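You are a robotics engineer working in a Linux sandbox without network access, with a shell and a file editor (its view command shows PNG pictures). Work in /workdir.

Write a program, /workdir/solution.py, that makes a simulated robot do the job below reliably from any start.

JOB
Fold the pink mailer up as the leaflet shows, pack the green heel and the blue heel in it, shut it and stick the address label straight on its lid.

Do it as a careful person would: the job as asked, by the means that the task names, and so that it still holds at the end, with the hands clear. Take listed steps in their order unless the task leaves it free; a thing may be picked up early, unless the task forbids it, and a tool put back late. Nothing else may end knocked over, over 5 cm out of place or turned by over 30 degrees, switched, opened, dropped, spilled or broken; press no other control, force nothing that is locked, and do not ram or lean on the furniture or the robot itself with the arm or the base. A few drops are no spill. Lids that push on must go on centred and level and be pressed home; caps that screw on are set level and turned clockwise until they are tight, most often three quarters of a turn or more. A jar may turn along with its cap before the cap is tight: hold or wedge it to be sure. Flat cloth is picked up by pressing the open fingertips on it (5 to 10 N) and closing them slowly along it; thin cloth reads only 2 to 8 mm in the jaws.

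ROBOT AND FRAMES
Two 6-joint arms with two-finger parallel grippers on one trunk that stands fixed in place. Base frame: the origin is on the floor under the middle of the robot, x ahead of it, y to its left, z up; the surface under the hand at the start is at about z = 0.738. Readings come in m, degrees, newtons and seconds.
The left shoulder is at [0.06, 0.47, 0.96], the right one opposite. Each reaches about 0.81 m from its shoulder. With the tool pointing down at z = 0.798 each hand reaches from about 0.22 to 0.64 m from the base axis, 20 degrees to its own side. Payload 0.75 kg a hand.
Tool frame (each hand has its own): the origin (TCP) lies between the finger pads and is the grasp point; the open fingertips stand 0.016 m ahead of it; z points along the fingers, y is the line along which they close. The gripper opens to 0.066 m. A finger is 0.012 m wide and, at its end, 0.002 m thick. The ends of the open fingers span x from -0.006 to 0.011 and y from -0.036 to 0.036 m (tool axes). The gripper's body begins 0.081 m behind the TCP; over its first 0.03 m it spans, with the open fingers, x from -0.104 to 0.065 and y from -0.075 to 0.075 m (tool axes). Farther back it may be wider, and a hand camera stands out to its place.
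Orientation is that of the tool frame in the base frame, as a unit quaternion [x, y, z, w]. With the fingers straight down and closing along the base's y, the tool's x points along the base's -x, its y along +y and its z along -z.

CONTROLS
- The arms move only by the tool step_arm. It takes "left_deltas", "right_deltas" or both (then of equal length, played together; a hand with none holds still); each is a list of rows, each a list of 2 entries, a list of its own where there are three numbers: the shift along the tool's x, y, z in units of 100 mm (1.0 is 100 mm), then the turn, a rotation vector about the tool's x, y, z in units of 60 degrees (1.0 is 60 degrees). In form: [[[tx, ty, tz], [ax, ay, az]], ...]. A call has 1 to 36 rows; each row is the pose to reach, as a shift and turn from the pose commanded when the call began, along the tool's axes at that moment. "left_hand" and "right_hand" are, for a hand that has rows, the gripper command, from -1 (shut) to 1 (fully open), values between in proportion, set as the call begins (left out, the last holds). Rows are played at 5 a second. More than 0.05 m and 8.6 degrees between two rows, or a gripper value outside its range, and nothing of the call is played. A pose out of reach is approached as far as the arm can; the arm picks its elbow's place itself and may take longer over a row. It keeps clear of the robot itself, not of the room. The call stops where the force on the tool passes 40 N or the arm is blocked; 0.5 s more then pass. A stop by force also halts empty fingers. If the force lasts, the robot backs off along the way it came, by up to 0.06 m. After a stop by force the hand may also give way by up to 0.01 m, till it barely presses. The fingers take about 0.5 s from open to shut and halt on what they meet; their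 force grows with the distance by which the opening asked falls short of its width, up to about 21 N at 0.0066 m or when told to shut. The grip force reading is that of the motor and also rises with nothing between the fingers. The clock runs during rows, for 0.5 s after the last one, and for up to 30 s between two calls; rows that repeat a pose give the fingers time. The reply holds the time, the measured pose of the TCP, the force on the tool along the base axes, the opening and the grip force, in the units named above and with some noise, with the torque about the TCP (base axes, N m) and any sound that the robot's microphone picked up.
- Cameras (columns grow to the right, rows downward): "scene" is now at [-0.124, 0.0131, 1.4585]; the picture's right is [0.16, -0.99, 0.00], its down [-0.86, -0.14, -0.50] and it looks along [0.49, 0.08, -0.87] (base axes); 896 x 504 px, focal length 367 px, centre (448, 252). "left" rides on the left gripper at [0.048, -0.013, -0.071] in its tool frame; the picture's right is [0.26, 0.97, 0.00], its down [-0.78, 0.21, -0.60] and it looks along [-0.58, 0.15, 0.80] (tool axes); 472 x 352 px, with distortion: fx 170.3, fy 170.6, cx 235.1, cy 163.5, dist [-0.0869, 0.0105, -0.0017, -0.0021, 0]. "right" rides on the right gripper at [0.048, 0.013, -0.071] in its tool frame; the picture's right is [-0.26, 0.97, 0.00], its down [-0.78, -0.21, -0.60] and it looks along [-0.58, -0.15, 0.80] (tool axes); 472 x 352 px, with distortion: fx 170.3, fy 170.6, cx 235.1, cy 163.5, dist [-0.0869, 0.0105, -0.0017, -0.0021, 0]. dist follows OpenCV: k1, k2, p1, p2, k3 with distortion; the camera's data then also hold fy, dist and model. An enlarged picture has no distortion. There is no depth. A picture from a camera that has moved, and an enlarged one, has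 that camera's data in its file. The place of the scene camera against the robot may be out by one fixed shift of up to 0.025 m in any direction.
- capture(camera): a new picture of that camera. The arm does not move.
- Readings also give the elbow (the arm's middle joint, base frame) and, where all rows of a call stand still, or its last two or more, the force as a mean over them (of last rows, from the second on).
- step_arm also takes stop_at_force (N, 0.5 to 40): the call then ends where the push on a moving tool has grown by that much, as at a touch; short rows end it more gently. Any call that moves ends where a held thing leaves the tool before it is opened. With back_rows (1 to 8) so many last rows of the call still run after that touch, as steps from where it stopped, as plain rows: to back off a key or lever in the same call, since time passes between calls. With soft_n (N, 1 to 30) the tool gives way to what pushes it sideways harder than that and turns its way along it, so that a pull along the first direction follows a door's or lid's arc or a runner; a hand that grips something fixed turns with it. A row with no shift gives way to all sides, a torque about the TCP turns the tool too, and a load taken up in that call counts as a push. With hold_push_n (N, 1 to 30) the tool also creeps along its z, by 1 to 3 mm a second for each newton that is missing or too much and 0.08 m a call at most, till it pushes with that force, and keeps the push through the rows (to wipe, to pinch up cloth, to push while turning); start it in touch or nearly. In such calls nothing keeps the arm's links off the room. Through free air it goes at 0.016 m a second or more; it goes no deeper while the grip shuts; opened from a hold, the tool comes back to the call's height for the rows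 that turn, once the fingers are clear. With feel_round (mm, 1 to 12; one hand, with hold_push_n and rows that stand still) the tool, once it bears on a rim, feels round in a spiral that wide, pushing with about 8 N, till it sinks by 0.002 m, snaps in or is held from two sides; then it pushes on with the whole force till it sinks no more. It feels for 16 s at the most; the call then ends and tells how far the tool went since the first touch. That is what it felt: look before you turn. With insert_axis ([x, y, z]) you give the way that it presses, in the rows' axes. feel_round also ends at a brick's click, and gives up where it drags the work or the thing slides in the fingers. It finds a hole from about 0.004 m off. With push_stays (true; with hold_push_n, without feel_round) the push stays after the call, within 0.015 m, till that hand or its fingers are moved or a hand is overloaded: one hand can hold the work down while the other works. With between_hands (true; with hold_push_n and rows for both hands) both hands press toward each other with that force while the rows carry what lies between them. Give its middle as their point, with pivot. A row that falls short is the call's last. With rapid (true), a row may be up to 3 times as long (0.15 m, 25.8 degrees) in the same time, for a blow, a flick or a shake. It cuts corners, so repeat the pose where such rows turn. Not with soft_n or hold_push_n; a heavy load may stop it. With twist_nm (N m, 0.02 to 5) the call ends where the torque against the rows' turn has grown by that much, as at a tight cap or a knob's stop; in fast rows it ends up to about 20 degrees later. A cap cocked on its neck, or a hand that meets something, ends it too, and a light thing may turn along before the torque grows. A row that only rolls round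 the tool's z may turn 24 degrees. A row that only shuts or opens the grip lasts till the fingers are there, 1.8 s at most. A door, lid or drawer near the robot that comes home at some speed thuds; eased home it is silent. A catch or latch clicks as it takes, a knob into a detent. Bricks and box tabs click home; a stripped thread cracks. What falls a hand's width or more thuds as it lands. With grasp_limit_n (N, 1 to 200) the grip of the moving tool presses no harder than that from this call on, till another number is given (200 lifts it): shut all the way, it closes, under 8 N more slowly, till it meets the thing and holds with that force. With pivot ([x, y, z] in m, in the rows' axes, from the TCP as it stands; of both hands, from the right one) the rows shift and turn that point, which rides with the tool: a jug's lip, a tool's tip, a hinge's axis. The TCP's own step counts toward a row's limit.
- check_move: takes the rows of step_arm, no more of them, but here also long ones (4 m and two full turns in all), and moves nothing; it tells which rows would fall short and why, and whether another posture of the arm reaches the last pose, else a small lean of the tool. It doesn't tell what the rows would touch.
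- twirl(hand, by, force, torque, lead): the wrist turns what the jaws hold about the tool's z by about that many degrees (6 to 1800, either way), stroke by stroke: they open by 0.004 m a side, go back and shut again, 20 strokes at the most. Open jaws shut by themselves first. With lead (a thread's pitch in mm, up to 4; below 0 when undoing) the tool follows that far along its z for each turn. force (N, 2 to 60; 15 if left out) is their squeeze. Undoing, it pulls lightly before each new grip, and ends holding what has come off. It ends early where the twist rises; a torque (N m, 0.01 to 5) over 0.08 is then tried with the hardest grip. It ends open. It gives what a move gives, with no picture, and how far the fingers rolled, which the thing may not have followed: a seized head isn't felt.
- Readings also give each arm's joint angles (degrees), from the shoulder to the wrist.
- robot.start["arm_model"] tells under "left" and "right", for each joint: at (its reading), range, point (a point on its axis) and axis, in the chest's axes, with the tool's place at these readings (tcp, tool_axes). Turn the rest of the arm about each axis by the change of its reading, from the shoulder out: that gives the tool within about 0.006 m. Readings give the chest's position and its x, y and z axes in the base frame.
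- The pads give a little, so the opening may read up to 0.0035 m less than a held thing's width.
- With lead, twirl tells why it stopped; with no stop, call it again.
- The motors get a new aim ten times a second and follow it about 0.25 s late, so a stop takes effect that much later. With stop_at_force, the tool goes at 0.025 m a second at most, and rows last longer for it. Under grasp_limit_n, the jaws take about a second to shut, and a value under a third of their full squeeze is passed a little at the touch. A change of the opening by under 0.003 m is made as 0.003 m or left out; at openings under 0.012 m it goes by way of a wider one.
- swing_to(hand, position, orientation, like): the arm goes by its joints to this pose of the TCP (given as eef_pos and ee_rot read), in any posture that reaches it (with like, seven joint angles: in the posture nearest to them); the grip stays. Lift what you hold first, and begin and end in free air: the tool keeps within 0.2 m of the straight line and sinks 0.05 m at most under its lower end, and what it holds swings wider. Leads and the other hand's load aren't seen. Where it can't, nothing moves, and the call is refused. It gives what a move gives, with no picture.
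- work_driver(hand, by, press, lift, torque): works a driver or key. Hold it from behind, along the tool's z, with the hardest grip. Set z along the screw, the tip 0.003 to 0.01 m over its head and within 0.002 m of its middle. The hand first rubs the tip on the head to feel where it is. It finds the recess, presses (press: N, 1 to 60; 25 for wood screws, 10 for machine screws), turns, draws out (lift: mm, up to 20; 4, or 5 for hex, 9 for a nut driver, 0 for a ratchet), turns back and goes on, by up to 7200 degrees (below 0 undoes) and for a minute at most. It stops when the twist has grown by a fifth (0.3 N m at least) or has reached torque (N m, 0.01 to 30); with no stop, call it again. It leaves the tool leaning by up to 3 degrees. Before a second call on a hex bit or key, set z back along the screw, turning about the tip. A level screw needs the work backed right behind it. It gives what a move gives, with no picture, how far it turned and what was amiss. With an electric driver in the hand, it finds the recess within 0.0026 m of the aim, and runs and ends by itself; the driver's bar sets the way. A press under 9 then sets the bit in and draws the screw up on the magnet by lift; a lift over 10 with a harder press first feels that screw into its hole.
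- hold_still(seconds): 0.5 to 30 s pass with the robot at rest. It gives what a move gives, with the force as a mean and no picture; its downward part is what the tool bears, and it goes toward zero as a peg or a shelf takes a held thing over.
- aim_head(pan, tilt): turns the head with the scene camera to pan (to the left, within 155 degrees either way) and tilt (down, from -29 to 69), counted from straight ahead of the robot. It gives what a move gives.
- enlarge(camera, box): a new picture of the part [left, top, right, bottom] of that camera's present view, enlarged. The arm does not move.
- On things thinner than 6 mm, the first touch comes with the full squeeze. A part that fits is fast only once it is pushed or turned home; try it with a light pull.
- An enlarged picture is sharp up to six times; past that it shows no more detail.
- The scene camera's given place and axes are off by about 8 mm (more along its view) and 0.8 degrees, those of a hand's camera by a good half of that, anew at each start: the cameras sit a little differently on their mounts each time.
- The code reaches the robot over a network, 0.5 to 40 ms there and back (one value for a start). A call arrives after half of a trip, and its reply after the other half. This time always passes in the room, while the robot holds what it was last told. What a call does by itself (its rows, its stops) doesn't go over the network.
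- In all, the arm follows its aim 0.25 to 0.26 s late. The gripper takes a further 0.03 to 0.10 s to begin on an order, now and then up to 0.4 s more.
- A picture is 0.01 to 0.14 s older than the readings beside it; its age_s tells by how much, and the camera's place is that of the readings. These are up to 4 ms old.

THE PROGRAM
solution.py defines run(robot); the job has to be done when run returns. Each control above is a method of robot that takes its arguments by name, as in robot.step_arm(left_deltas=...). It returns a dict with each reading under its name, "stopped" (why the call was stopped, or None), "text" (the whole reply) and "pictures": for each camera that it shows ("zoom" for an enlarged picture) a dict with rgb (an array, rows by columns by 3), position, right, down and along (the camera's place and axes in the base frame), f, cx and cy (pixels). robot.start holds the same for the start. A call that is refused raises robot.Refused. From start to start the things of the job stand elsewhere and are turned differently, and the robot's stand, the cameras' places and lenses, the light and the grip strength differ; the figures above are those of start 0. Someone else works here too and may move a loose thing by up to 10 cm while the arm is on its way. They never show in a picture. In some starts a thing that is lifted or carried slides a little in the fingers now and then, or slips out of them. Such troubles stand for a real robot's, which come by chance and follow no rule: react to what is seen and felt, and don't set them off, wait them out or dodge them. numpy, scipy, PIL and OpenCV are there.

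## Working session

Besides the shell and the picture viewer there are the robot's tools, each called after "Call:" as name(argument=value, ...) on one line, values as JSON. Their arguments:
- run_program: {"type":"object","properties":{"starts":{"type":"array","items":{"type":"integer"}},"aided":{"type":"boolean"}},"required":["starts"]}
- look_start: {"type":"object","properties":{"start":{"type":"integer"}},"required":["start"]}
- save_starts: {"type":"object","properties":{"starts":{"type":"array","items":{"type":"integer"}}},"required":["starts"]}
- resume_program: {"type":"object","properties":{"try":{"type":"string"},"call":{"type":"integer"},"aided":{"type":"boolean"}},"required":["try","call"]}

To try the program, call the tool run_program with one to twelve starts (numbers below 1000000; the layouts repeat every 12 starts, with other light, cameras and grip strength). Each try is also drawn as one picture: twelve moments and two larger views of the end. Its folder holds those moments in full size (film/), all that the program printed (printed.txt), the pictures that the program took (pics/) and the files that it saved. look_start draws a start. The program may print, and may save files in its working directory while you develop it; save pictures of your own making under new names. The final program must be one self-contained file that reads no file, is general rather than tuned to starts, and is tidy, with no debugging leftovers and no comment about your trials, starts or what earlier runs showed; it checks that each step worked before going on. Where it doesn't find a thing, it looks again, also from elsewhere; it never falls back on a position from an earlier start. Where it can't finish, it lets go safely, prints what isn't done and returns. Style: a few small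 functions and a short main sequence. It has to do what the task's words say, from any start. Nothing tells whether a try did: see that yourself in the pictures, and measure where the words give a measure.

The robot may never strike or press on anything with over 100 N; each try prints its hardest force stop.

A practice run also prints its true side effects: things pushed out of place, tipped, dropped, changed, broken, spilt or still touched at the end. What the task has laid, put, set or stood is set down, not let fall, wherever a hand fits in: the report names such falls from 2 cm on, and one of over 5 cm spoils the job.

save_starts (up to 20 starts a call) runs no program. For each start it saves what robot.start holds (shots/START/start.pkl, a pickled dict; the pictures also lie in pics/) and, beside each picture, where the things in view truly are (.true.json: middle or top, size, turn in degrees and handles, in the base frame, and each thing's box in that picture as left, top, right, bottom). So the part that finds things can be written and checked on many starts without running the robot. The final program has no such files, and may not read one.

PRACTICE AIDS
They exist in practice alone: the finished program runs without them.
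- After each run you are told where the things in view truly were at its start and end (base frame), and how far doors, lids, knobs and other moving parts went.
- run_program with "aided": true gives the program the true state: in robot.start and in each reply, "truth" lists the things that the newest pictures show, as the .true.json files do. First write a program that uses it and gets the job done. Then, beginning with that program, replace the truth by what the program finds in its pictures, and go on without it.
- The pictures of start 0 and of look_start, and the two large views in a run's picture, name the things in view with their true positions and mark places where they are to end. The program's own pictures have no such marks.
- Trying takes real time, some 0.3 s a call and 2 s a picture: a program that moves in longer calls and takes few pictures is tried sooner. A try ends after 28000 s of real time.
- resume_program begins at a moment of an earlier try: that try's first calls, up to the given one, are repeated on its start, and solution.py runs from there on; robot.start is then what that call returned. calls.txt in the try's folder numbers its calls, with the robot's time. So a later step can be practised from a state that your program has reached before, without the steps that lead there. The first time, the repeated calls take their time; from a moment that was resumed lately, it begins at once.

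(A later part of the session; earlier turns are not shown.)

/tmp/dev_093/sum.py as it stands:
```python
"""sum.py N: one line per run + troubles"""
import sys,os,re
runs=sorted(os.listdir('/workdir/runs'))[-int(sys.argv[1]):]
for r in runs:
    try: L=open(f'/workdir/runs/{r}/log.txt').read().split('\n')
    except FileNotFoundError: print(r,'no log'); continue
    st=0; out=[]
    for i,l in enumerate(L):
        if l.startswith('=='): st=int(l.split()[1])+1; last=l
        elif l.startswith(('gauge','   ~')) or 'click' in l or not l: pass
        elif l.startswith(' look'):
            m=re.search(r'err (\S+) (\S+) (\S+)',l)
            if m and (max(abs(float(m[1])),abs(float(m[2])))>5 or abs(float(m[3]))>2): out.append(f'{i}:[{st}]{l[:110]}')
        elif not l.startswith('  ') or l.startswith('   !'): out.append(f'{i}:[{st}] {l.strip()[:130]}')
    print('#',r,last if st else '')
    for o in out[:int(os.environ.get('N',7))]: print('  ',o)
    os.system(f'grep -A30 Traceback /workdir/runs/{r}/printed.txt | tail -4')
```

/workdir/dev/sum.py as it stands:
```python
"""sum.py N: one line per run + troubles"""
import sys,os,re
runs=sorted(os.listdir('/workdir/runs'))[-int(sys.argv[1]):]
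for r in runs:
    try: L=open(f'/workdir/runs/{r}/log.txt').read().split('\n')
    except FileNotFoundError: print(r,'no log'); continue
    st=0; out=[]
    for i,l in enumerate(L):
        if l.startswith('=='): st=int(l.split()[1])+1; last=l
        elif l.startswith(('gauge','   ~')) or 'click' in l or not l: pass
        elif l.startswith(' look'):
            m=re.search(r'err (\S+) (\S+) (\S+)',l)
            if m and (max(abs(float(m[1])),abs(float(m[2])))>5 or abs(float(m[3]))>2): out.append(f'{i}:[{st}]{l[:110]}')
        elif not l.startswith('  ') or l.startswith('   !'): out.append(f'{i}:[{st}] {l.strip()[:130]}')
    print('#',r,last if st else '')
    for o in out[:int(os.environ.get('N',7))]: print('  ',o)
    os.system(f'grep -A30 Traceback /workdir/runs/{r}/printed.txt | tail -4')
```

```bash
cd /workdir/dev; python3 sum.py 12 | grep -v "AGAIN x 2 crease\|held thing left"
```

```text
# 104_start48 == 6 place the mailer ok, call 220, t 368
   62:[7] FAILED could not raise the back wall
# 104_start49 == 6 place the mailer ok, call 240, t 404
   65:[7] FAILED could not raise the back wall
# 104_start50 == 6 place the mailer ok, call 208, t 361
   46:[5] look s18 0s cover 1.00 moved 1.5 64.0 0.0 err -1.9 5.5 -0.9 F24 B64 rt0/12
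   65:[7] FAILED could not raise the back wall
# 104_start51 == 6 place the mailer ok, call 248, t 432
   73:[7] FAILED could not raise the back wall
# 104_start52 == 6 place the mailer ok, call 232, t 387
   65:[7] FAILED could not raise the back wall
# 104_start53 == 6 place the mailer ok, call 243, t 395
   66:[7] FAILED could not raise the back wall
# 104_start54 == 6 place the mailer ok, call 251, t 425
   24:[3] ! stopped in row 4 (left hand): the force on the tool passed its limit at 48 N (the readings are from after the stop); the command
   25:[3] Trouble: stopped in row 4 (left hand): the force on the tool passed its limit at 48 N (the readings are from after the stop); the 
   75:[7] FAILED could not raise the back wall
# 104_start55 == 6 place the mailer ok, call 243, t 428
   55:[7] FAILED could not raise the back wall
# 104_start56 == 6 place the mailer ok, call 186, t 302
   55:[7] FAILED could not raise the back wall
# 104_start57 == 6 place the mailer ok, call 208, t 348
   63:[7] FAILED could not raise the back wall
# 104_start58 == 6 place the mailer ok, call 197, t 338
   56:[7] FAILED could not raise the back wall
# 104_start59 == 6 place the mailer ok, call 198, t 332
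   66:[7] FAILED could not raise the back wall
```

```bash
cd /workdir; ls runs | tail -15; sed -n 45,80p runs/104_start48/log.txt | cut -c1-260
```

```text
101_start36
102_start36
103_start36
104_start48
104_start49
104_start50
104_start51
104_start52
104_start53
104_start54
104_start55
104_start56
104_start57
104_start58
104_start59
 look s18 0s cover 0.99 moved 1.0 0.5 -0.2 err 0.4 1.3 -0.6 B62/57
  carry | l (49,64,238) m(-1,2,3) F(-8,-6,-3) w1.8 g32.8 | F19 B61 T25 ro2 | off -1.5 -2.2 -0.4 t19
   ~ box moved 2.1 4.0 0.1 call 197 r(60,-77,55)
   ~ box moved 1.8 17.0 -1.4 call 198 l(54,125,191)
  carry | l (54,125,191) m(4,2,11) F(-4,-4,3) w2.0 g32.7 | F18 B64 L3 T40 | off 2.6 18.9 -1.7
 look s19 0s cover 0.99 moved 1.5 16.5 -1.5 err -0.1 0.5 0.2 F19 B59 T14/5
AGAIN x 2 crease the walls
== 5 crease the walls ok, call 203, t 342
   ~ box moved 5.2 -9.8 0.0 call 215 l(6,-30,3)
  leg | l (6,-30,3) m(1,-3,0) F(1,6,6) w65.5 g0.0 | F18 B56 | off 5.4 -9.6 -0.2
 look s20 0s cover 1.00 moved 0.0 -3.0 -0.2 err 0.4 0.7 -0.0 
== 6 place the mailer ok, call 220, t 368
  pressed44 | l (0,6,18) m(0,-3,-5) F(4,14,15) w0.0 g25.5 | F18 B162 lbe-73 rbe-73 | off -0.6 -1.7 0.3
 look s21 1s cover 0.99 moved -0.5 -2.5 0.8 err 0.1 0.4 0.0 B96 lbe-34 rbe-32
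  pressed24 | l (-1,7,20) m(-1,-2,-4) F(2,10,8) w0.0 g26.1 | F18 B160 lbe-71 rbe-71 | off 0.1 -0.2 -0.1
 look s22 1s cover 1.00 moved -0.5 -1.0 -0.0 err 0.4 -0.6 0.0 B96 lbe-36 rbe-37
  pressed24 | l (-1,9,19) m(-1,0,-4) F(2,9,9) w0.0 g25.7 | F18 B161 lbe-72 rbe-72 | off -0.4 0.7 0.1
 look s23 1s cover 0.99 moved -0.5 0.0 -0.0 err -0.1 -0.6 0.0 B96 T12/4 lbe-38 rbe-37
FAILED could not raise the back wall
  failed s24 | l (-199,57,206) m(2,1,-1) F(1,7,1) w0.0 g24.9 | r (201,-2,148) m(1,-2,-2) F(-7,5,-1) w65.8 g0.0 | T4 lbe-38 rbe-38 | off 0.1 0.6 -0.0
```

```bash
cd /workdir/dev; wc -l p*.py; cat p6_job.py
```

```text
  143 p1_math.py
   46 p25_box.py
  199 p2_rig.py
  301 p3_see.py
  105 p55_look.py
  505 p5_moves.py
  354 p6_job.py
   16 plate.py
 1669 total


# ---------------------------------------------------------------- folding

def station(rig, x, y):
    return flat_pose(x, y, -np.pi / 2, rig.box[2, 3])


def near(A, B, mm=8, degrees=4):
    return norm((A - B)[:2, 3]) < mm / 1000 and abs(yaw_of(inv(A) @ B)) < rad(degrees)


def lift_tuck(rig):
    hold(rig, rig.right, 26, 126, 39, 30)
    prise(rig, rig.left, vec(16, 220, 0), Y, 54, -Y, 45, 10)


def crack_walls(rig):
    """With the tuck flap as a handle, bends the back wall up, then tips the floor up against the front wall."""
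    left, right = rig.arms
    if rig.angles.get(BACK, 0) < 35:
        hold(rig, right, 141, 36, 30, 24, 30)
        grip_tuck(rig)
        carry_tuck(rig, [(0, 5, 73), (0, 15, 66), (0, 30, 55), (0, 45, 42), (0, 62, 30), (0, 75, 20), (0, 90, 10), (0, 105, 0),
                         (0, 120, -10), (0, 134, -20), (0, 110, 5), (0, 90, 20), (0, 75, 30), (0, 64, 33)])
        leave(rig, right)
    else:
        T = tuck_pose(rig, 0, rig.angles[BACK], 15)
        come(rig, left, T @ pose((0, 0, -0.07)), OPEN)
        rig.go(left, T @ pose((0, 0, -0.07)), T)
        pinch(rig, left)
    rig.box = station(rig, 0.356, 0.175)
    carry_tuck(rig, [(0, 60, 33)])
    look(rig, {BACK: 56})
    hold(rig, right, 60, -76, 28, 26, 24)
    carry_tuck(rig, [(10, 62, 30), (20, 62, 25), (35, 62, 15), (54, 62, 5), (35, 62, 15), (20, 62, 25)])
    lift_off(rig, right, 50)
    carry_tuck(rig, [(10, 62, 35), (0, 62, 45)])
    leave(rig, right)
    rig.grip(left, OPEN / 1000)
    rig.go(left, up(left.goal, 50))


def hold_side(rig, arm):
    hold(rig, arm, arm.side * 168, 0, 18, 30)


def raise_back(rig):
    hold_side(rig, rig.right)
    flatten_back(rig)


def turn_back_ear(rig, arm):
    hold_side(rig, rig.other(arm))
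    if rig.angles[BACK] < 82:
        right_back(rig, arm)
    fold_back_ear(rig, arm)


def raise_front(rig):
    hold_side(rig, rig.right)
    flatten_front(rig)


def turn_front_ear(rig, arm):
    hold_side(rig, rig.other(arm))
    fold_front_ear(rig, arm)
    let_go(rig, arm)


def grip_tray(rig, arm):
    """The left hand takes the front wall, the right one the finished right wall."""
    T = hand(rig.box, (-40, -52, 33), (-16, -3), -Y) if arm is rig.left else hand(rig.box, (85, -15, 14), (0, 0), X)
    come(rig, arm, T, 36)
    rig.go(arm, up(T, 70))
    rig.go(arm, T, step=0.015)
    pinch(rig, arm)


def shut_side(rig, arm):
    holder, place = rig.other(arm), station(rig, *((0.335, 0.115) if arm is rig.right else (0.395, 0.085)))
    grip_tray(rig, holder)
    if rig.angles.get(('outer', arm.side), 0) < 20:
        start_side(rig, arm, station(rig, 0.36, 0.19) if arm is rig.right else place)
    if rig.box is not place:
        carry_tray(rig, holder, up(rig.box, 12))
        set_down(rig, holder, place)
    if arm is rig.right:
        right_back(rig, arm)
    rig.go(arm, aside(rig, arm, arm.goal))
    look(rig, {('outer', arm.side): 35, BACK: 88})
    fold_side(rig, arm)
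    seat_side(rig, arm)
    leave(rig, arm)


# ---------------------------------------------------------------- heels

PARKING = [(0.36, 0.5), (0.46, 0.5), (0.5, 0.41), (0.28, 0.51)]


def find_heel(rig, colour):
    return seek(rig, rig.left, f'the {colour} heel', partial(heels_in, colour=colour, table=rig.box[2, 3]))


def heel_grasp(arm, heel):
    """The handiest grasp, across the heel's width if the gripper then clears the robot, the leaflet and the wall."""
    def cost(T):
        rail, block = apply(T, np.array([(0, -0.08, -0.1), (0, 0.08, -0.1)])), apply(T, vec(-0.11, 0, -0.12))
        x, y, _ = np.vstack([rail, block]).max(0)
        cramped = max(0, 0.2 - rail[:, 0].min()) + max(0, x - 0.58) + max(0, y - 0.6)
        return 200 * cramped + 3 * abs(T[:3, 1] @ heel[:3, 0]) + abs(arm.posture(T)[5] + 1)
    return min((hand(heel @ pose(M=rz(k * np.pi / 2)), (0, 0, 7), (0, -7), X) for k in range(4)), key=cost)


def take_heel(rig, colour):
    arm, heel = rig.left, find_heel(rig, colour)
    for _ in range(4):
        rig.travel(arm, up(heel_grasp(arm, heel), 110), OPEN / 1000)
        rig.go(arm, up(arm.goal, -65), rest=2)
        seen = heels_in(rig.from_hand(arm), colour, rig.box[2, 3])
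        rig.mark(f'heel seen {[np.round((T - heel)[:2, 3] * 1000) for T in seen]}')
        if seen and near(seen[0], heel, 12, 360):
            break
        rig.travel(arm, rest_pose(arm))
        heel = find_heel(rig, colour)
    grasp = heel_grasp(arm, seen[0] if seen else heel)
    rig.travel(arm, up(grasp, 25))
    rig.settle(arm, 0.0015)
    rig.go(arm, grasp, step=0.008)
    pinch(rig, arm, 40)
    rig.go(arm, up(grasp, 30), step=0.01)


def put_heel(rig, T):
    """Lowers the heel until it rests on something, and lets it go."""
    arm = rig.left
    for height in (22, 13, 6, 0):
        rig.go(arm, up(T, height), step=0.01 if height > 20 else 0.004)
        if rig.miss(arm)[2] > 0.004:
            break
    rig.mark('placed', arm)
    rig.grip(arm, arm.width + 0.009)
    rig.go(arm, up(T, 40), step=0.015)


def put_heel_aside(rig):
    T = aside(rig, rig.left, rig.left.goal)
    rig.go(rig.left, up(rig.left.goal, 70), T)
    put_heel(rig, up(T, 7 - 1000 * (T - rig.box)[2, 3]))


def parked(rig, colour):
    x, y, _ = find_heel(rig, colour)[:3, 3]
    return y > 0.47 or (y > 0.38 and x > 0.48)


def park_heel(rig, colour):
    other = [T for name in COLOURS if name != colour for T in heels_in(rig.scene(TABLE), name, rig.box[2, 3])]
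    spot = next(p for p in PARKING if all(norm(T[:2, 3] - p) > 0.085 for T in other))
    take_heel(rig, colour)
    T = heel_grasp(rig.left, flat_pose(*spot, 0, rig.box[2, 3]))
    rig.travel(rig.left, up(T, 40))
    put_heel(rig, T)
    rig.travel(rig.left, rest_pose(rig.left))


def pack_heel(rig, colour, x):
    arm = rig.left
    take_heel(rig, colour)
    T = hand(rig.box, (x, -5, 10), (0, -7), X)
    over = pose(-0.008 * rig.box[:3, 1]) @ up(T, 80)
    outside = pose(aside(rig, arm, over)[:3, 3] - 0.06 * Z, rz(rad(25)) @ over[:3, :3])
    rig.travel(arm, up(outside, -45))
    rig.go(arm, outside, over, up(T, 40))
    put_heel(rig, T)
    rig.go(arm, over, outside)
    rig.travel(arm, rest_pose(arm))


def packed(rig, colour):
    view = rig.scene(region(rig.box, (-100, 100), (-60, 60), (0, 60)))
    points = view.on_level(np.argwhere(coloured(view, colour))[:, ::-1], rig.box[2, 3] + 0.022)
    inside = (abs(apply(inv(rig.box), points)[:, :2]) < (0.079, 0.052)).all(1).sum()
    return inside * (norm((view.camera - rig.box)[:3, 3]) * 1000 / view.f) ** 2 > 400


# ---------------------------------------------------------------- the label

def corner(label, bend, back=0):
    """The pinch on the label's near right corner, bent up by so many degrees."""
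    M = axes(vec(-1, 1, 0), -Z)
    return label @ pose((vec(0, -11.7, 0) - back * M[:, 2]) / 1000, rx(rad(-bend))) @ pose((0.032, -0.01, 0), M)


def label_place(rig):
    return rig.box @ pose((0.012, 0, 0.0625), rx(rad(2)))


def peel_label(rig):
    def find(view):
        return (T for T in labels_in(view, rig.box[2, 3] + 0.0755) if not near(T, rig.box, 120, 360))
    arm = rig.right
    rig.travel(arm, rest_pose(arm))
    label = seek(rig, arm, 'the label', find)
    rig.travel(arm, up(corner(label, 30, 32), 100), 0.028)
    rig.go(arm, up(corner(label, 30, 32), 30))
    seen = next(find(rig.scene(TABLE)), label)
    rig.mark(f'label seen {seen is not label and np.round((seen - label)[:2, 3] * 1000)}')
    if not near(seen, label):
        raise Failed('the label has been moved')
    rig.go(arm, up(corner(label, 30, 26), -2))
    rig.settle(arm, 0.001)
    rig.go(arm, up(corner(label, 30), -2), step=0.006)
    rig.settle(arm, 0.001)
    rig.go(arm, corner(label, 30), grip=0, rest=3)
    for x, z, roll in ((31, 8, 24), (27, 21, 30), (27, 32, 30), (27, 70, 0)):
        rig.go(arm, corner(label @ pose((x / 1000, 0, z / 1000), ry(rad(-roll))) @ pose((-0.032, 0, 0)), 30), step=0.004)
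        rig.mark('peel', arm)
        if rig.miss(arm)[2] < -0.012:
            rig.go(arm, corner(label, 30), corner(label, 30, 32), grip=0.024, step=0.004)
            raise Failed('the label does not peel')
    if any(near(T, label) for T in find(rig.scene(TABLE))):
        raise Failed('the label is still on the feeder')


def dab(rig, arm, x, y, width):
    T = hand(label_place(rig), (x, y, 3), (35 * arm.side, 0), Y)
    arm.push = np.zeros(3)
    rig.go(arm, up(arm.goal, 12), step=0.012)
    rig.go(arm, up(T, 14), up(T, 6), grip=width / 1000, step=0.012, rest=0)
    arm.push = -8 * Z
    rig.go(arm, T, step=0.003, rest=3)
    rig.mark('dab', arm)


def lid_picture(rig):
    return rig.scene(region(label_place(rig), (-90, 80), (-55, 55), (0, 10)))


def labelled(rig):
    return any(near(T, label_place(rig), 25, 8) for T in labels_in(lid_picture(rig), label_place(rig)[2, 3]))


def stick_label(rig):
    left, right = rig.arms
    peel_label(rig)

    def held(place, tilt, height=0):
        return corner(up(place, height) @ pose((0, 0.035, 0), rx(rad(-tilt))) @ pose((0, -0.035, 0)), 34 - tilt)
    place = up(label_place(rig), 2)
    rig.go(right, held(place, 34, 60), held(place, 34, 20))
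    rig.go(right, *[held(place, tilt) for tilt in (34, 18, 4)], step=0.005)
    rig.settle(right)
    seen = held_label(lid_picture(rig), place)
    rig.mark(f'laid {seen is not place and off3(inv(place) @ seen)}', right)
    if not near(seen, place, 6, 2.5):
        rig.go(right, place @ inv(seen) @ right.goal, step=0.004)
    come(rig, left, hand(place, (0, 0, 0), (-35, 0), Y), 24)
    rig.go(left, hand(place, (-30, 12, 40), (-35, 0), Y))
    for x, y, width in ((-8, 12, 24), (-28, 0, 46), (-28, 0, 0), (0, 12, 24)):
        dab(rig, left, x, y, width)
    rig.go(right, right.goal @ pose((0, -0.004, 0)), grip=0.008, rest=3)
    rig.go(right, right.goal @ pose((0, 0, -0.035)), step=0.003)
    leave(rig, right)
    for width, x in product((8, 48), (-28, -8, 12, 32)):
        dab(rig, left, x, 0, width)


# ---------------------------------------------------------------- the job

def tried(rig, step):
    """Runs a step, and tells whether it went through."""
    try:
        step(rig)
    except (Failed, rig.robot.Refused) as trouble:
        print(f'Trouble: {trouble}')
        rig.halt()
        return False
    return True


def hands_off(rig):
    if rig.left.squeeze > 3 and rig.left.width > 0.035:
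        tried(rig, put_heel_aside)
    for arm in 2 * rig.arms:
        tried(rig, partial(leave, arm=arm))


def attempt(rig, what, step, expected={}, spare=18, done=None, tries=3):
    """Repeats a step till it is seen to be done: by default, till the expected creases lack less than spare degrees."""
    while not (done() if done else all(rig.angles.get(name, 0) > angle - spare for name, angle in expected.items())):
        if not tries:
            raise Failed(f'could not {what}')
        tries -= 1
        tried(rig, step)
        hands_off(rig)
        look(rig, expected)


def bring(rig, x, y, step, mm, degrees):
    place = station(rig, x, y)
    attempt(rig, 'place the mailer', partial(step, target=place), done=lambda: near(rig.box, place, mm, degrees), tries=10)


def prepare(rig):
    if not any(tried(rig, partial(survey, pan=pan, tilt=tilt)) for pan, tilt in ((10, 55), (18, 58), (2, 52))):
        raise Failed('could not find the blank')
    for colour in COLOURS:
        attempt(rig, f'move the {colour} heel aside', partial(park_heel, colour=colour), done=partial(parked, rig, colour), tries=5)
    look(rig)
    bring(rig, 0.245, 0.13, place_blank, 8, 4)


def fold_tray(rig):
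    attempt(rig, 'lift the tuck flap', lift_tuck, {TUCK: 17}, 7, tries=6)
    attempt(rig, 'crease the walls', crack_walls, {FRONT: 18, BACK: 55}, 8)
    bring(rig, 0.366, 0.168, partial(drag, spot=(0, -20, 3.5)), 7, 15)
    attempt(rig, 'raise the back wall', raise_back, {BACK: 87, ('back ear', -1): -12, ('back ear', 1): -12}, 14)
    for arm in rig.arms:
        attempt(rig, f'turn the {arm.name} back ear in', partial(turn_back_ear, arm=arm), {('back ear', arm.side): 80, BACK: 70})
    attempt(rig, 'raise the front wall', raise_front, {FRONT: 82, ('front ear', -1): -8, ('front ear', 1): -8}, 12)
    for arm in rig.arms[::-1]:
        attempt(rig, f'turn the {arm.name} front ear in', partial(turn_front_ear, arm=arm), {('front ear', arm.side): 90}, 25)
    for arm in rig.arms[::-1]:
        attempt(rig, f'lock the {arm.name} side', partial(shut_side, arm=arm), {(kind, arm.side): 90 for kind in ('outer', 'top', 'inner')})
        rig.angles.update({(kind, arm.side): 90 for kind in list(SIDE_PANELS)[:5] if rig.angles.get(('inner', arm.side), 0) > 70})


def pack(rig):
    for colour, x in zip(COLOURS, (28, -28)):
        attempt(rig, f'pack the {colour} heel', partial(pack_heel, colour=colour, x=x), done=partial(packed, rig, colour), tries=5)


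def shut(rig):
    attempt(rig, "tuck the lid's wings in", tuck_wings, {LID: 48, ('wing', -1): 85, ('wing', 1): 85})
    attempt(rig, 'shut the lid', shut_lid, {LID: 91, TUCK: 89}, 8, tries=5)


def add_label(rig):
    bring(rig, 0.405, 0.085, partial(drag, spot=(0, 0, 62.5)), 15, 25)
    attempt(rig, 'stick the label on', stick_label, done=partial(labelled, rig))


JOB = [('laying the blank ready', prepare), ('folding the mailer', fold_tray), ('packing the heels', pack),
       ('shutting the mailer', shut), ('labelling it', add_label)]


def run(robot):
    rig = Rig(robot)
    for k, (_, part) in enumerate(JOB):
        if not tried(rig, part):
            print('Not done: ' + ', '.join(what for what, _ in JOB[k:]))
            return
```

```bash
cd /workdir/dev; grep -n "^def " p5_moves.py; sed -n '/^def press_crease/,/^def flatten_front/p' p5_moves.py
```

```text
8:def sd(a):
12:def cd(a):
16:def up(T, mm):
20:def hand(frame, p, lean, close, finger=0, width=OPEN):
26:def rest_pose(arm):
30:def aside(rig, arm, T):
36:def come(rig, arm, T, width=None):
42:def leave(rig, arm):
54:def bear(rig, arm, force):
62:def land(rig, arm, T):
76:def press(rig, arm, T, force, width=OPEN, high=100):
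85:def hold(rig, arm, x, y, lean, force=20, width=OPEN, flip=1):
90:def lift_off(rig, arm, mm=100):
95:def drag(rig, target, spot):
108:def swivel(rig, angle):
125:def place_blank(rig, target):
134:def prise(rig, arm, hinge, out, length, close, angle, force):
162:def behind(hinge, out, length, a):
170:def pinch(rig, arm, least=0.5):
177:def grip_tuck(rig):
190:def tuck_pose(rig, floor, back, tuck):
197:def carry_tuck(rig, stages):
202:def press_crease(rig, arm, T, wall, angle):
215:def behind_lid(rig, a, length=None):
220:def flatten_back(rig):
231:def right_back(rig, arm):
240:def flatten_front(rig):
259:def back_ear_pose(frame, side, e):
265:def fold_back_ear(rig, arm):
278:def fold_front_ear(rig, arm):
296:def let_go(rig, arm):
301:def carry_tray(rig, arm, *places):
308:def set_down(rig, arm, place):
315:def start_side(rig, arm, place):
333:def fold_side(rig, arm):
367:def seat_side(rig, arm):
385:def on_panel(rig, name, angles):
391:def wing_pose(rig, side, lid, wing, back=0, lean=15):
398:def tuck_wings(rig):
450:def bend_tuck(rig, lid, tuck):
467:def tuck_in(rig):
490:def shut_lid(rig):
def press_crease(rig, arm, T, wall, angle):
    """Presses the front (-1) or back (1) wall down to this angle, from which it springs back to upright."""
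    for force in range(24, 70, 5):
        arm.push = rig.box[:3, :3] @ vec(0, -0.3 * wall, -0.8) * force
        rig.go(arm, T, step=0.003)
        _, y, z = rig.fingertip(arm, 1)
        if deg(np.arctan2(z - 1.5, wall * y - 54)) > angle or norm(arm.force) > 32:
            break
    rig.note(rig.robot.hold_still(seconds=2))
    rig.mark(f'pressed{force}', arm)
    arm.push = np.zeros(3)


def behind_lid(rig, a, length=None):
    p = behind(vec(0, 54, 0), Y, length or np.interp(a, (95, 125), (166, 100)), a) + np.interp(a, (90, 120), (6, 0)) * Y
    return hand(rig.box, p, (0, np.interp(a, (80, 110), (0, 20))), -Y)


def flatten_back(rig):
    arm, at = rig.left, partial(behind_lid, rig)
    first = int(min(rig.angles[BACK] - 9, 70))
    round_the_wing = [pose(rig.box[:3, :3] @ vec(*p) / 1000) @ at(first) for p in ((-180, 30, 70), (-30, 30, 25))]
    come(rig, arm, round_the_wing[0], 0)
    rig.go(arm, *round_the_wing)
    rig.go(arm, *map(at, (*range(first, 111, 10), 125)), at(130, 60), step=0.015)
    press_crease(rig, arm, at(156, 60), 1, 152)
    rig.go(arm, at(130, 60), *map(at, range(125, 69, -10)), pose(-0.19 * rig.box[:3, 0]) @ up(at(66), 20))


def right_back(rig, arm):
    """Stands the back wall upright by a push on the lid's wing."""
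    def at(a, x=100):
        return hand(rig.box, (arm.side * x, 64 + 135 * cd(a), 135 * sd(a)), (arm.side * 32, 0), X)
    come(rig, arm, at(52, 165), 0)
    rig.go(arm, at(52, 165))
    rig.go(arm, *map(at, (52, 70, 94, 70)), at(70, 165), step=0.015)


def flatten_front(rig):
```

```bash
cd /workdir; for d in runs/104_start*; do echo $d; grep -m1 -A1 "pressed" $d/log.txt | cut -c1-200; done; echo; for d in runs/095_start* runs/103_start36; do echo $d; grep -m1 -A1 "pressed" $d/log.txt | cut -c1-200; done
```

```text
runs/104_start48
  pressed44 | l (0,6,18) m(0,-3,-5) F(4,14,15) w0.0 g25.5 | F18 B162 lbe-73 rbe-73 | off -0.6 -1.7 0.3
 look s21 1s cover 0.99 moved -0.5 -2.5 0.8 err 0.1 0.4 0.0 B96 lbe-34 rbe-32
runs/104_start49
  pressed49 | l (0,8,18) m(0,-1,-5) F(6,16,17) w0.0 g23.5 | F19 B162 lbe-76 rbe-76 | off -1.0 -1.7 0.5
 look s26 1s cover 1.00 moved -2.5 -2.0 0.8 err -0.0 0.0 0.1 B96 lbe-37 rbe-37
runs/104_start50
  pressed59 | l (-1,4,19) m(-1,-5,-4) F(2,14,11) w0.0 g25.7 | F25 B161 lbe-71 rbe-71 | off 4.3 -5.9 -0.0
 look s20 1s cover 0.99 moved 2.0 -4.0 0.8 err -2.2 2.7 0.9 B96 lbe-34 rbe-31
runs/104_start51
  pressed49 | l (0,7,18) m(0,-2,-6) F(3,14,17) w0.0 g15.2 | F23 B162 lbe-76 rbe-76 | off -0.3 -3.6 0.5
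 look s27 1s cover 0.97 moved -1.5 -3.0 0.5 err 0.8 -1.1 0.2 B96 T12/4 lbe-38 rbe-38
runs/104_start52
  pressed49 | l (-1,6,17) m(-1,-3,-6) F(3,13,14) w0.0 g24.3 | F23 B162 lbe-74 rbe-74 | off -0.7 -3.5 0.8
 look s26 1s cover 1.00 moved -1.0 -4.5 1.0 err -0.6 0.0 -0.0 B96 lbe-34 rbe-36
runs/104_start53
  pressed49 | l (0,7,18) m(0,-2,-5) F(2,13,18) w0.0 g22.5 | F21 B162 lbe-76 rbe-76 | off 0.0 -3.0 0.5
 look s26 1s cover 1.00 moved -1.5 -2.5 0.5 err -0.8 0.5 -0.1 B96 lbe-37 rbe-37
runs/104_start54
  pressed49 | l (0,6,18) m(0,-2,-5) F(5,15,16) w0.0 g26.0 | F21 B162 lbe-76 rbe-76 | off -0.0 -2.5 0.8
 look s27 1s cover 0.99 moved -0.5 -2.5 0.8 err -0.2 0.1 -0.1 B96 lbe-37 rbe-38
runs/104_start55
  pressed49 | l (-1,6,18) m(-1,-3,-5) F(3,13,18) w0.0 g22.1 | F19 B162 lbe-77 rbe-77 | off -1.3 -2.1 0.7
 look s25 1s cover 0.99 moved -1.5 -4.5 1.0 err -0.2 -0.9 -0.3 B96 lbe-38 rbe-38
runs/104_start56
  pressed49 | l (0,6,18) m(0,-3,-5) F(6,15,17) w0.0 g22.1 | F20 B162 lbe-76 rbe-76 | off 0.7 -3.7 1.0
 look s16 1s cover 1.00 moved -0.5 -5.0 1.5 err -1.0 1.0 -0.1 B96 lbe-37 rbe-36
runs/104_start57
  pressed49 | l (-1,6,18) m(-1,-3,-5) F(2,14,16) w0.0 g20.6 | F20 B162 lbe-76 rbe-76 | off -1.3 -1.2 0.7
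 look s21 1s cover 0.97 moved -1.5 -3.5 1.0 err 1.0 -0.8 -0.1 B96 lbe-38 rbe-40
runs/104_start58
  pressed49 | l (-1,6,18) m(-1,-3,-6) F(4,14,15) w0.0 g19.2 | F17 B162 lbe-74 rbe-74 | off 0.5 -3.6 0.9
 look s21 1s cover 1.00 moved 0.0 -4.0 1.0 err -0.6 0.7 0.1 B96 lbe-34 rbe-34
runs/104_start59
  pressed44 | l (0,6,19) m(0,-3,-5) F(5,15,15) w0.0 g20.1 | F18 B162 lbe-75 rbe-75 | off 0.2 -2.9 0.7
 look s17 1s cover 1.00 moved -1.0 -1.0 0.5 err -0.3 1.1 0.2 B96 lbe-34 rbe-34

runs/095_start36
  pressed34 | l (0,11,29) m(0,-2,0) F(5,11,6) w0.0 g25.6 | F22 B145 lbe-20 rbe-20 | off -0.6 -2.6 0.5
 look s21 1s cover 0.99 moved -1.0 -1.5 0.8 err 0.1 1.2 0.1 B86 lbe-4 rbe-4
runs/095_start37
  pressed44 | l (1,11,29) m(1,-2,0) F(4,9,7) w0.0 g26.2 | F22 B147 lbe-26 rbe-26 | off -0.6 -3.6 0.8
 look s26 1s cover 1.00 moved -2.5 -1.5 0.5 err 0.1 0.3 0.0 B87 lbe-8 rbe-10
runs/095_start38
  pressed49 | l (0,10,29) m(0,-2,0) F(-1,9,11) w0.0 g23.2 | F22 B150 lbe-31 rbe-31 | off -0.2 -2.7 1.1
 look s20 1s cover 1.00 moved -0.5 -3.0 0.8 err -1.1 -0.3 0.0 B88 lbe-12 rbe-11
runs/095_start39
  pressed49 | l (0,10,29) m(0,-2,0) F(1,10,10) w0.0 g25.2 | F17 B149 lbe-29 rbe-29 | off -1.3 -3.0 0.9
 look s26 1s cover 1.00 moved -1.0 -3.5 1.0 err 0.5 0.2 -0.0 B87 lbe-10 rbe-11
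runs/095_start40
  pressed44 | l (0,10,30) m(0,-2,1) F(2,10,9) w0.0 g24.1 | F16 B147 lbe-24 rbe-24 | off 0.3 -3.1 0.9
 look s26 1s cover 0.99 moved -1.5 -1.0 0.8 err -0.8 0.3 0.1 B87 lbe-6 rbe-6
runs/095_start41
  pressed44 | l (0,10,29) m(0,-3,0) F(-3,7,10) w0.0 g23.1 | F21 B148 lbe-26 rbe-26 | off 0.3 -3.4 0.5
 look s26 1s cover 1.00 moved -1.5 -2.0 0.5 err -0.5 1.6 -0.2 B87 lbe-5/-9 rbe-8
runs/095_start42
  pressed44 | l (1,10,30) m(1,-2,1) F(1,9,7) w0.0 g25.6 | F26 B146 lbe-23 rbe-23 | off 0.0 -3.0 0.0
 look s26 1s cover 0.98 moved -1.0 -2.5 0.0 err -1.2 0.9 0.2 B87 T-4/3 lbe-6 rbe-12/-7 ro0/-8 rt0/6
runs/095_start43
  pressed44 | l (-1,11,30) m(-1,-1,0) F(0,9,8) w0.0 g25.8 | F17 B146 lbe-23 rbe-23 | off -0.8 -2.3 1.0
 look s27 1s cover 0.99 moved -1.5 -1.0 0.8 err 0.3 0.5 -0.2 B87 lbe-4 rbe-6
runs/095_start44
  pressed44 | l (-1,11,30) m(-1,-2,1) F(-1,8,8) w0.0 g18.5 | F17 B147 lbe-25 rbe-25 | off 0.1 -2.9 0.7
 look s16 1s cover 1.00 moved -0.5 -3.0 0.5 err -0.7 -0.2 0.0 B87 lbe-8 rbe-10
runs/095_start45
  pressed44 | l (0,10,30) m(0,-2,1) F(0,9,8) w0.0 g25.4 | F26 B147 lbe-26 rbe-26 | off -0.7 -2.6 0.6
 look s23 1s cover 0.99 moved -1.5 -2.0 0.5 err -0.2 0.6 -0.0 B87 lbe-6 rbe-12
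runs/095_start46
  pressed44 | l (1,10,30) m(1,-2,0) F(4,12,8) w0.0 g24.2 | F25 B147 lbe-25 rbe-25 | off 1.3 -4.6 0.1
 look s20 1s cover 0.99 moved -0.5 -2.5 0.8 err -2.3 2.0 0.7 B87 lbe-5/-9 rbe-10
runs/095_start47
  pressed39 | l (0,12,30) m(0,0,0) F(0,10,6) w0.0 g19.2 | F20 B146 lbe-23 rbe-23 | off -1.5 -1.9 0.4
 look s17 1s cover 1.00 moved -2.0 -0.0 0.5 err -0.2 2.4 -0.1 B87 lbe-5 rbe-8
runs/103_start36
  pressed34 | l (1,10,23) m(1,1,-1) F(5,13,14) w0.0 g25.6 | F22 B152 lbe-40 rbe-40 | off 0.1 -2.5 0.4
 look s1 1s cover 0.99 moved -1.0 -4.0 1.2 err -0.3 1.0 0.1 B88 lbe-15 rbe-12/-16
```

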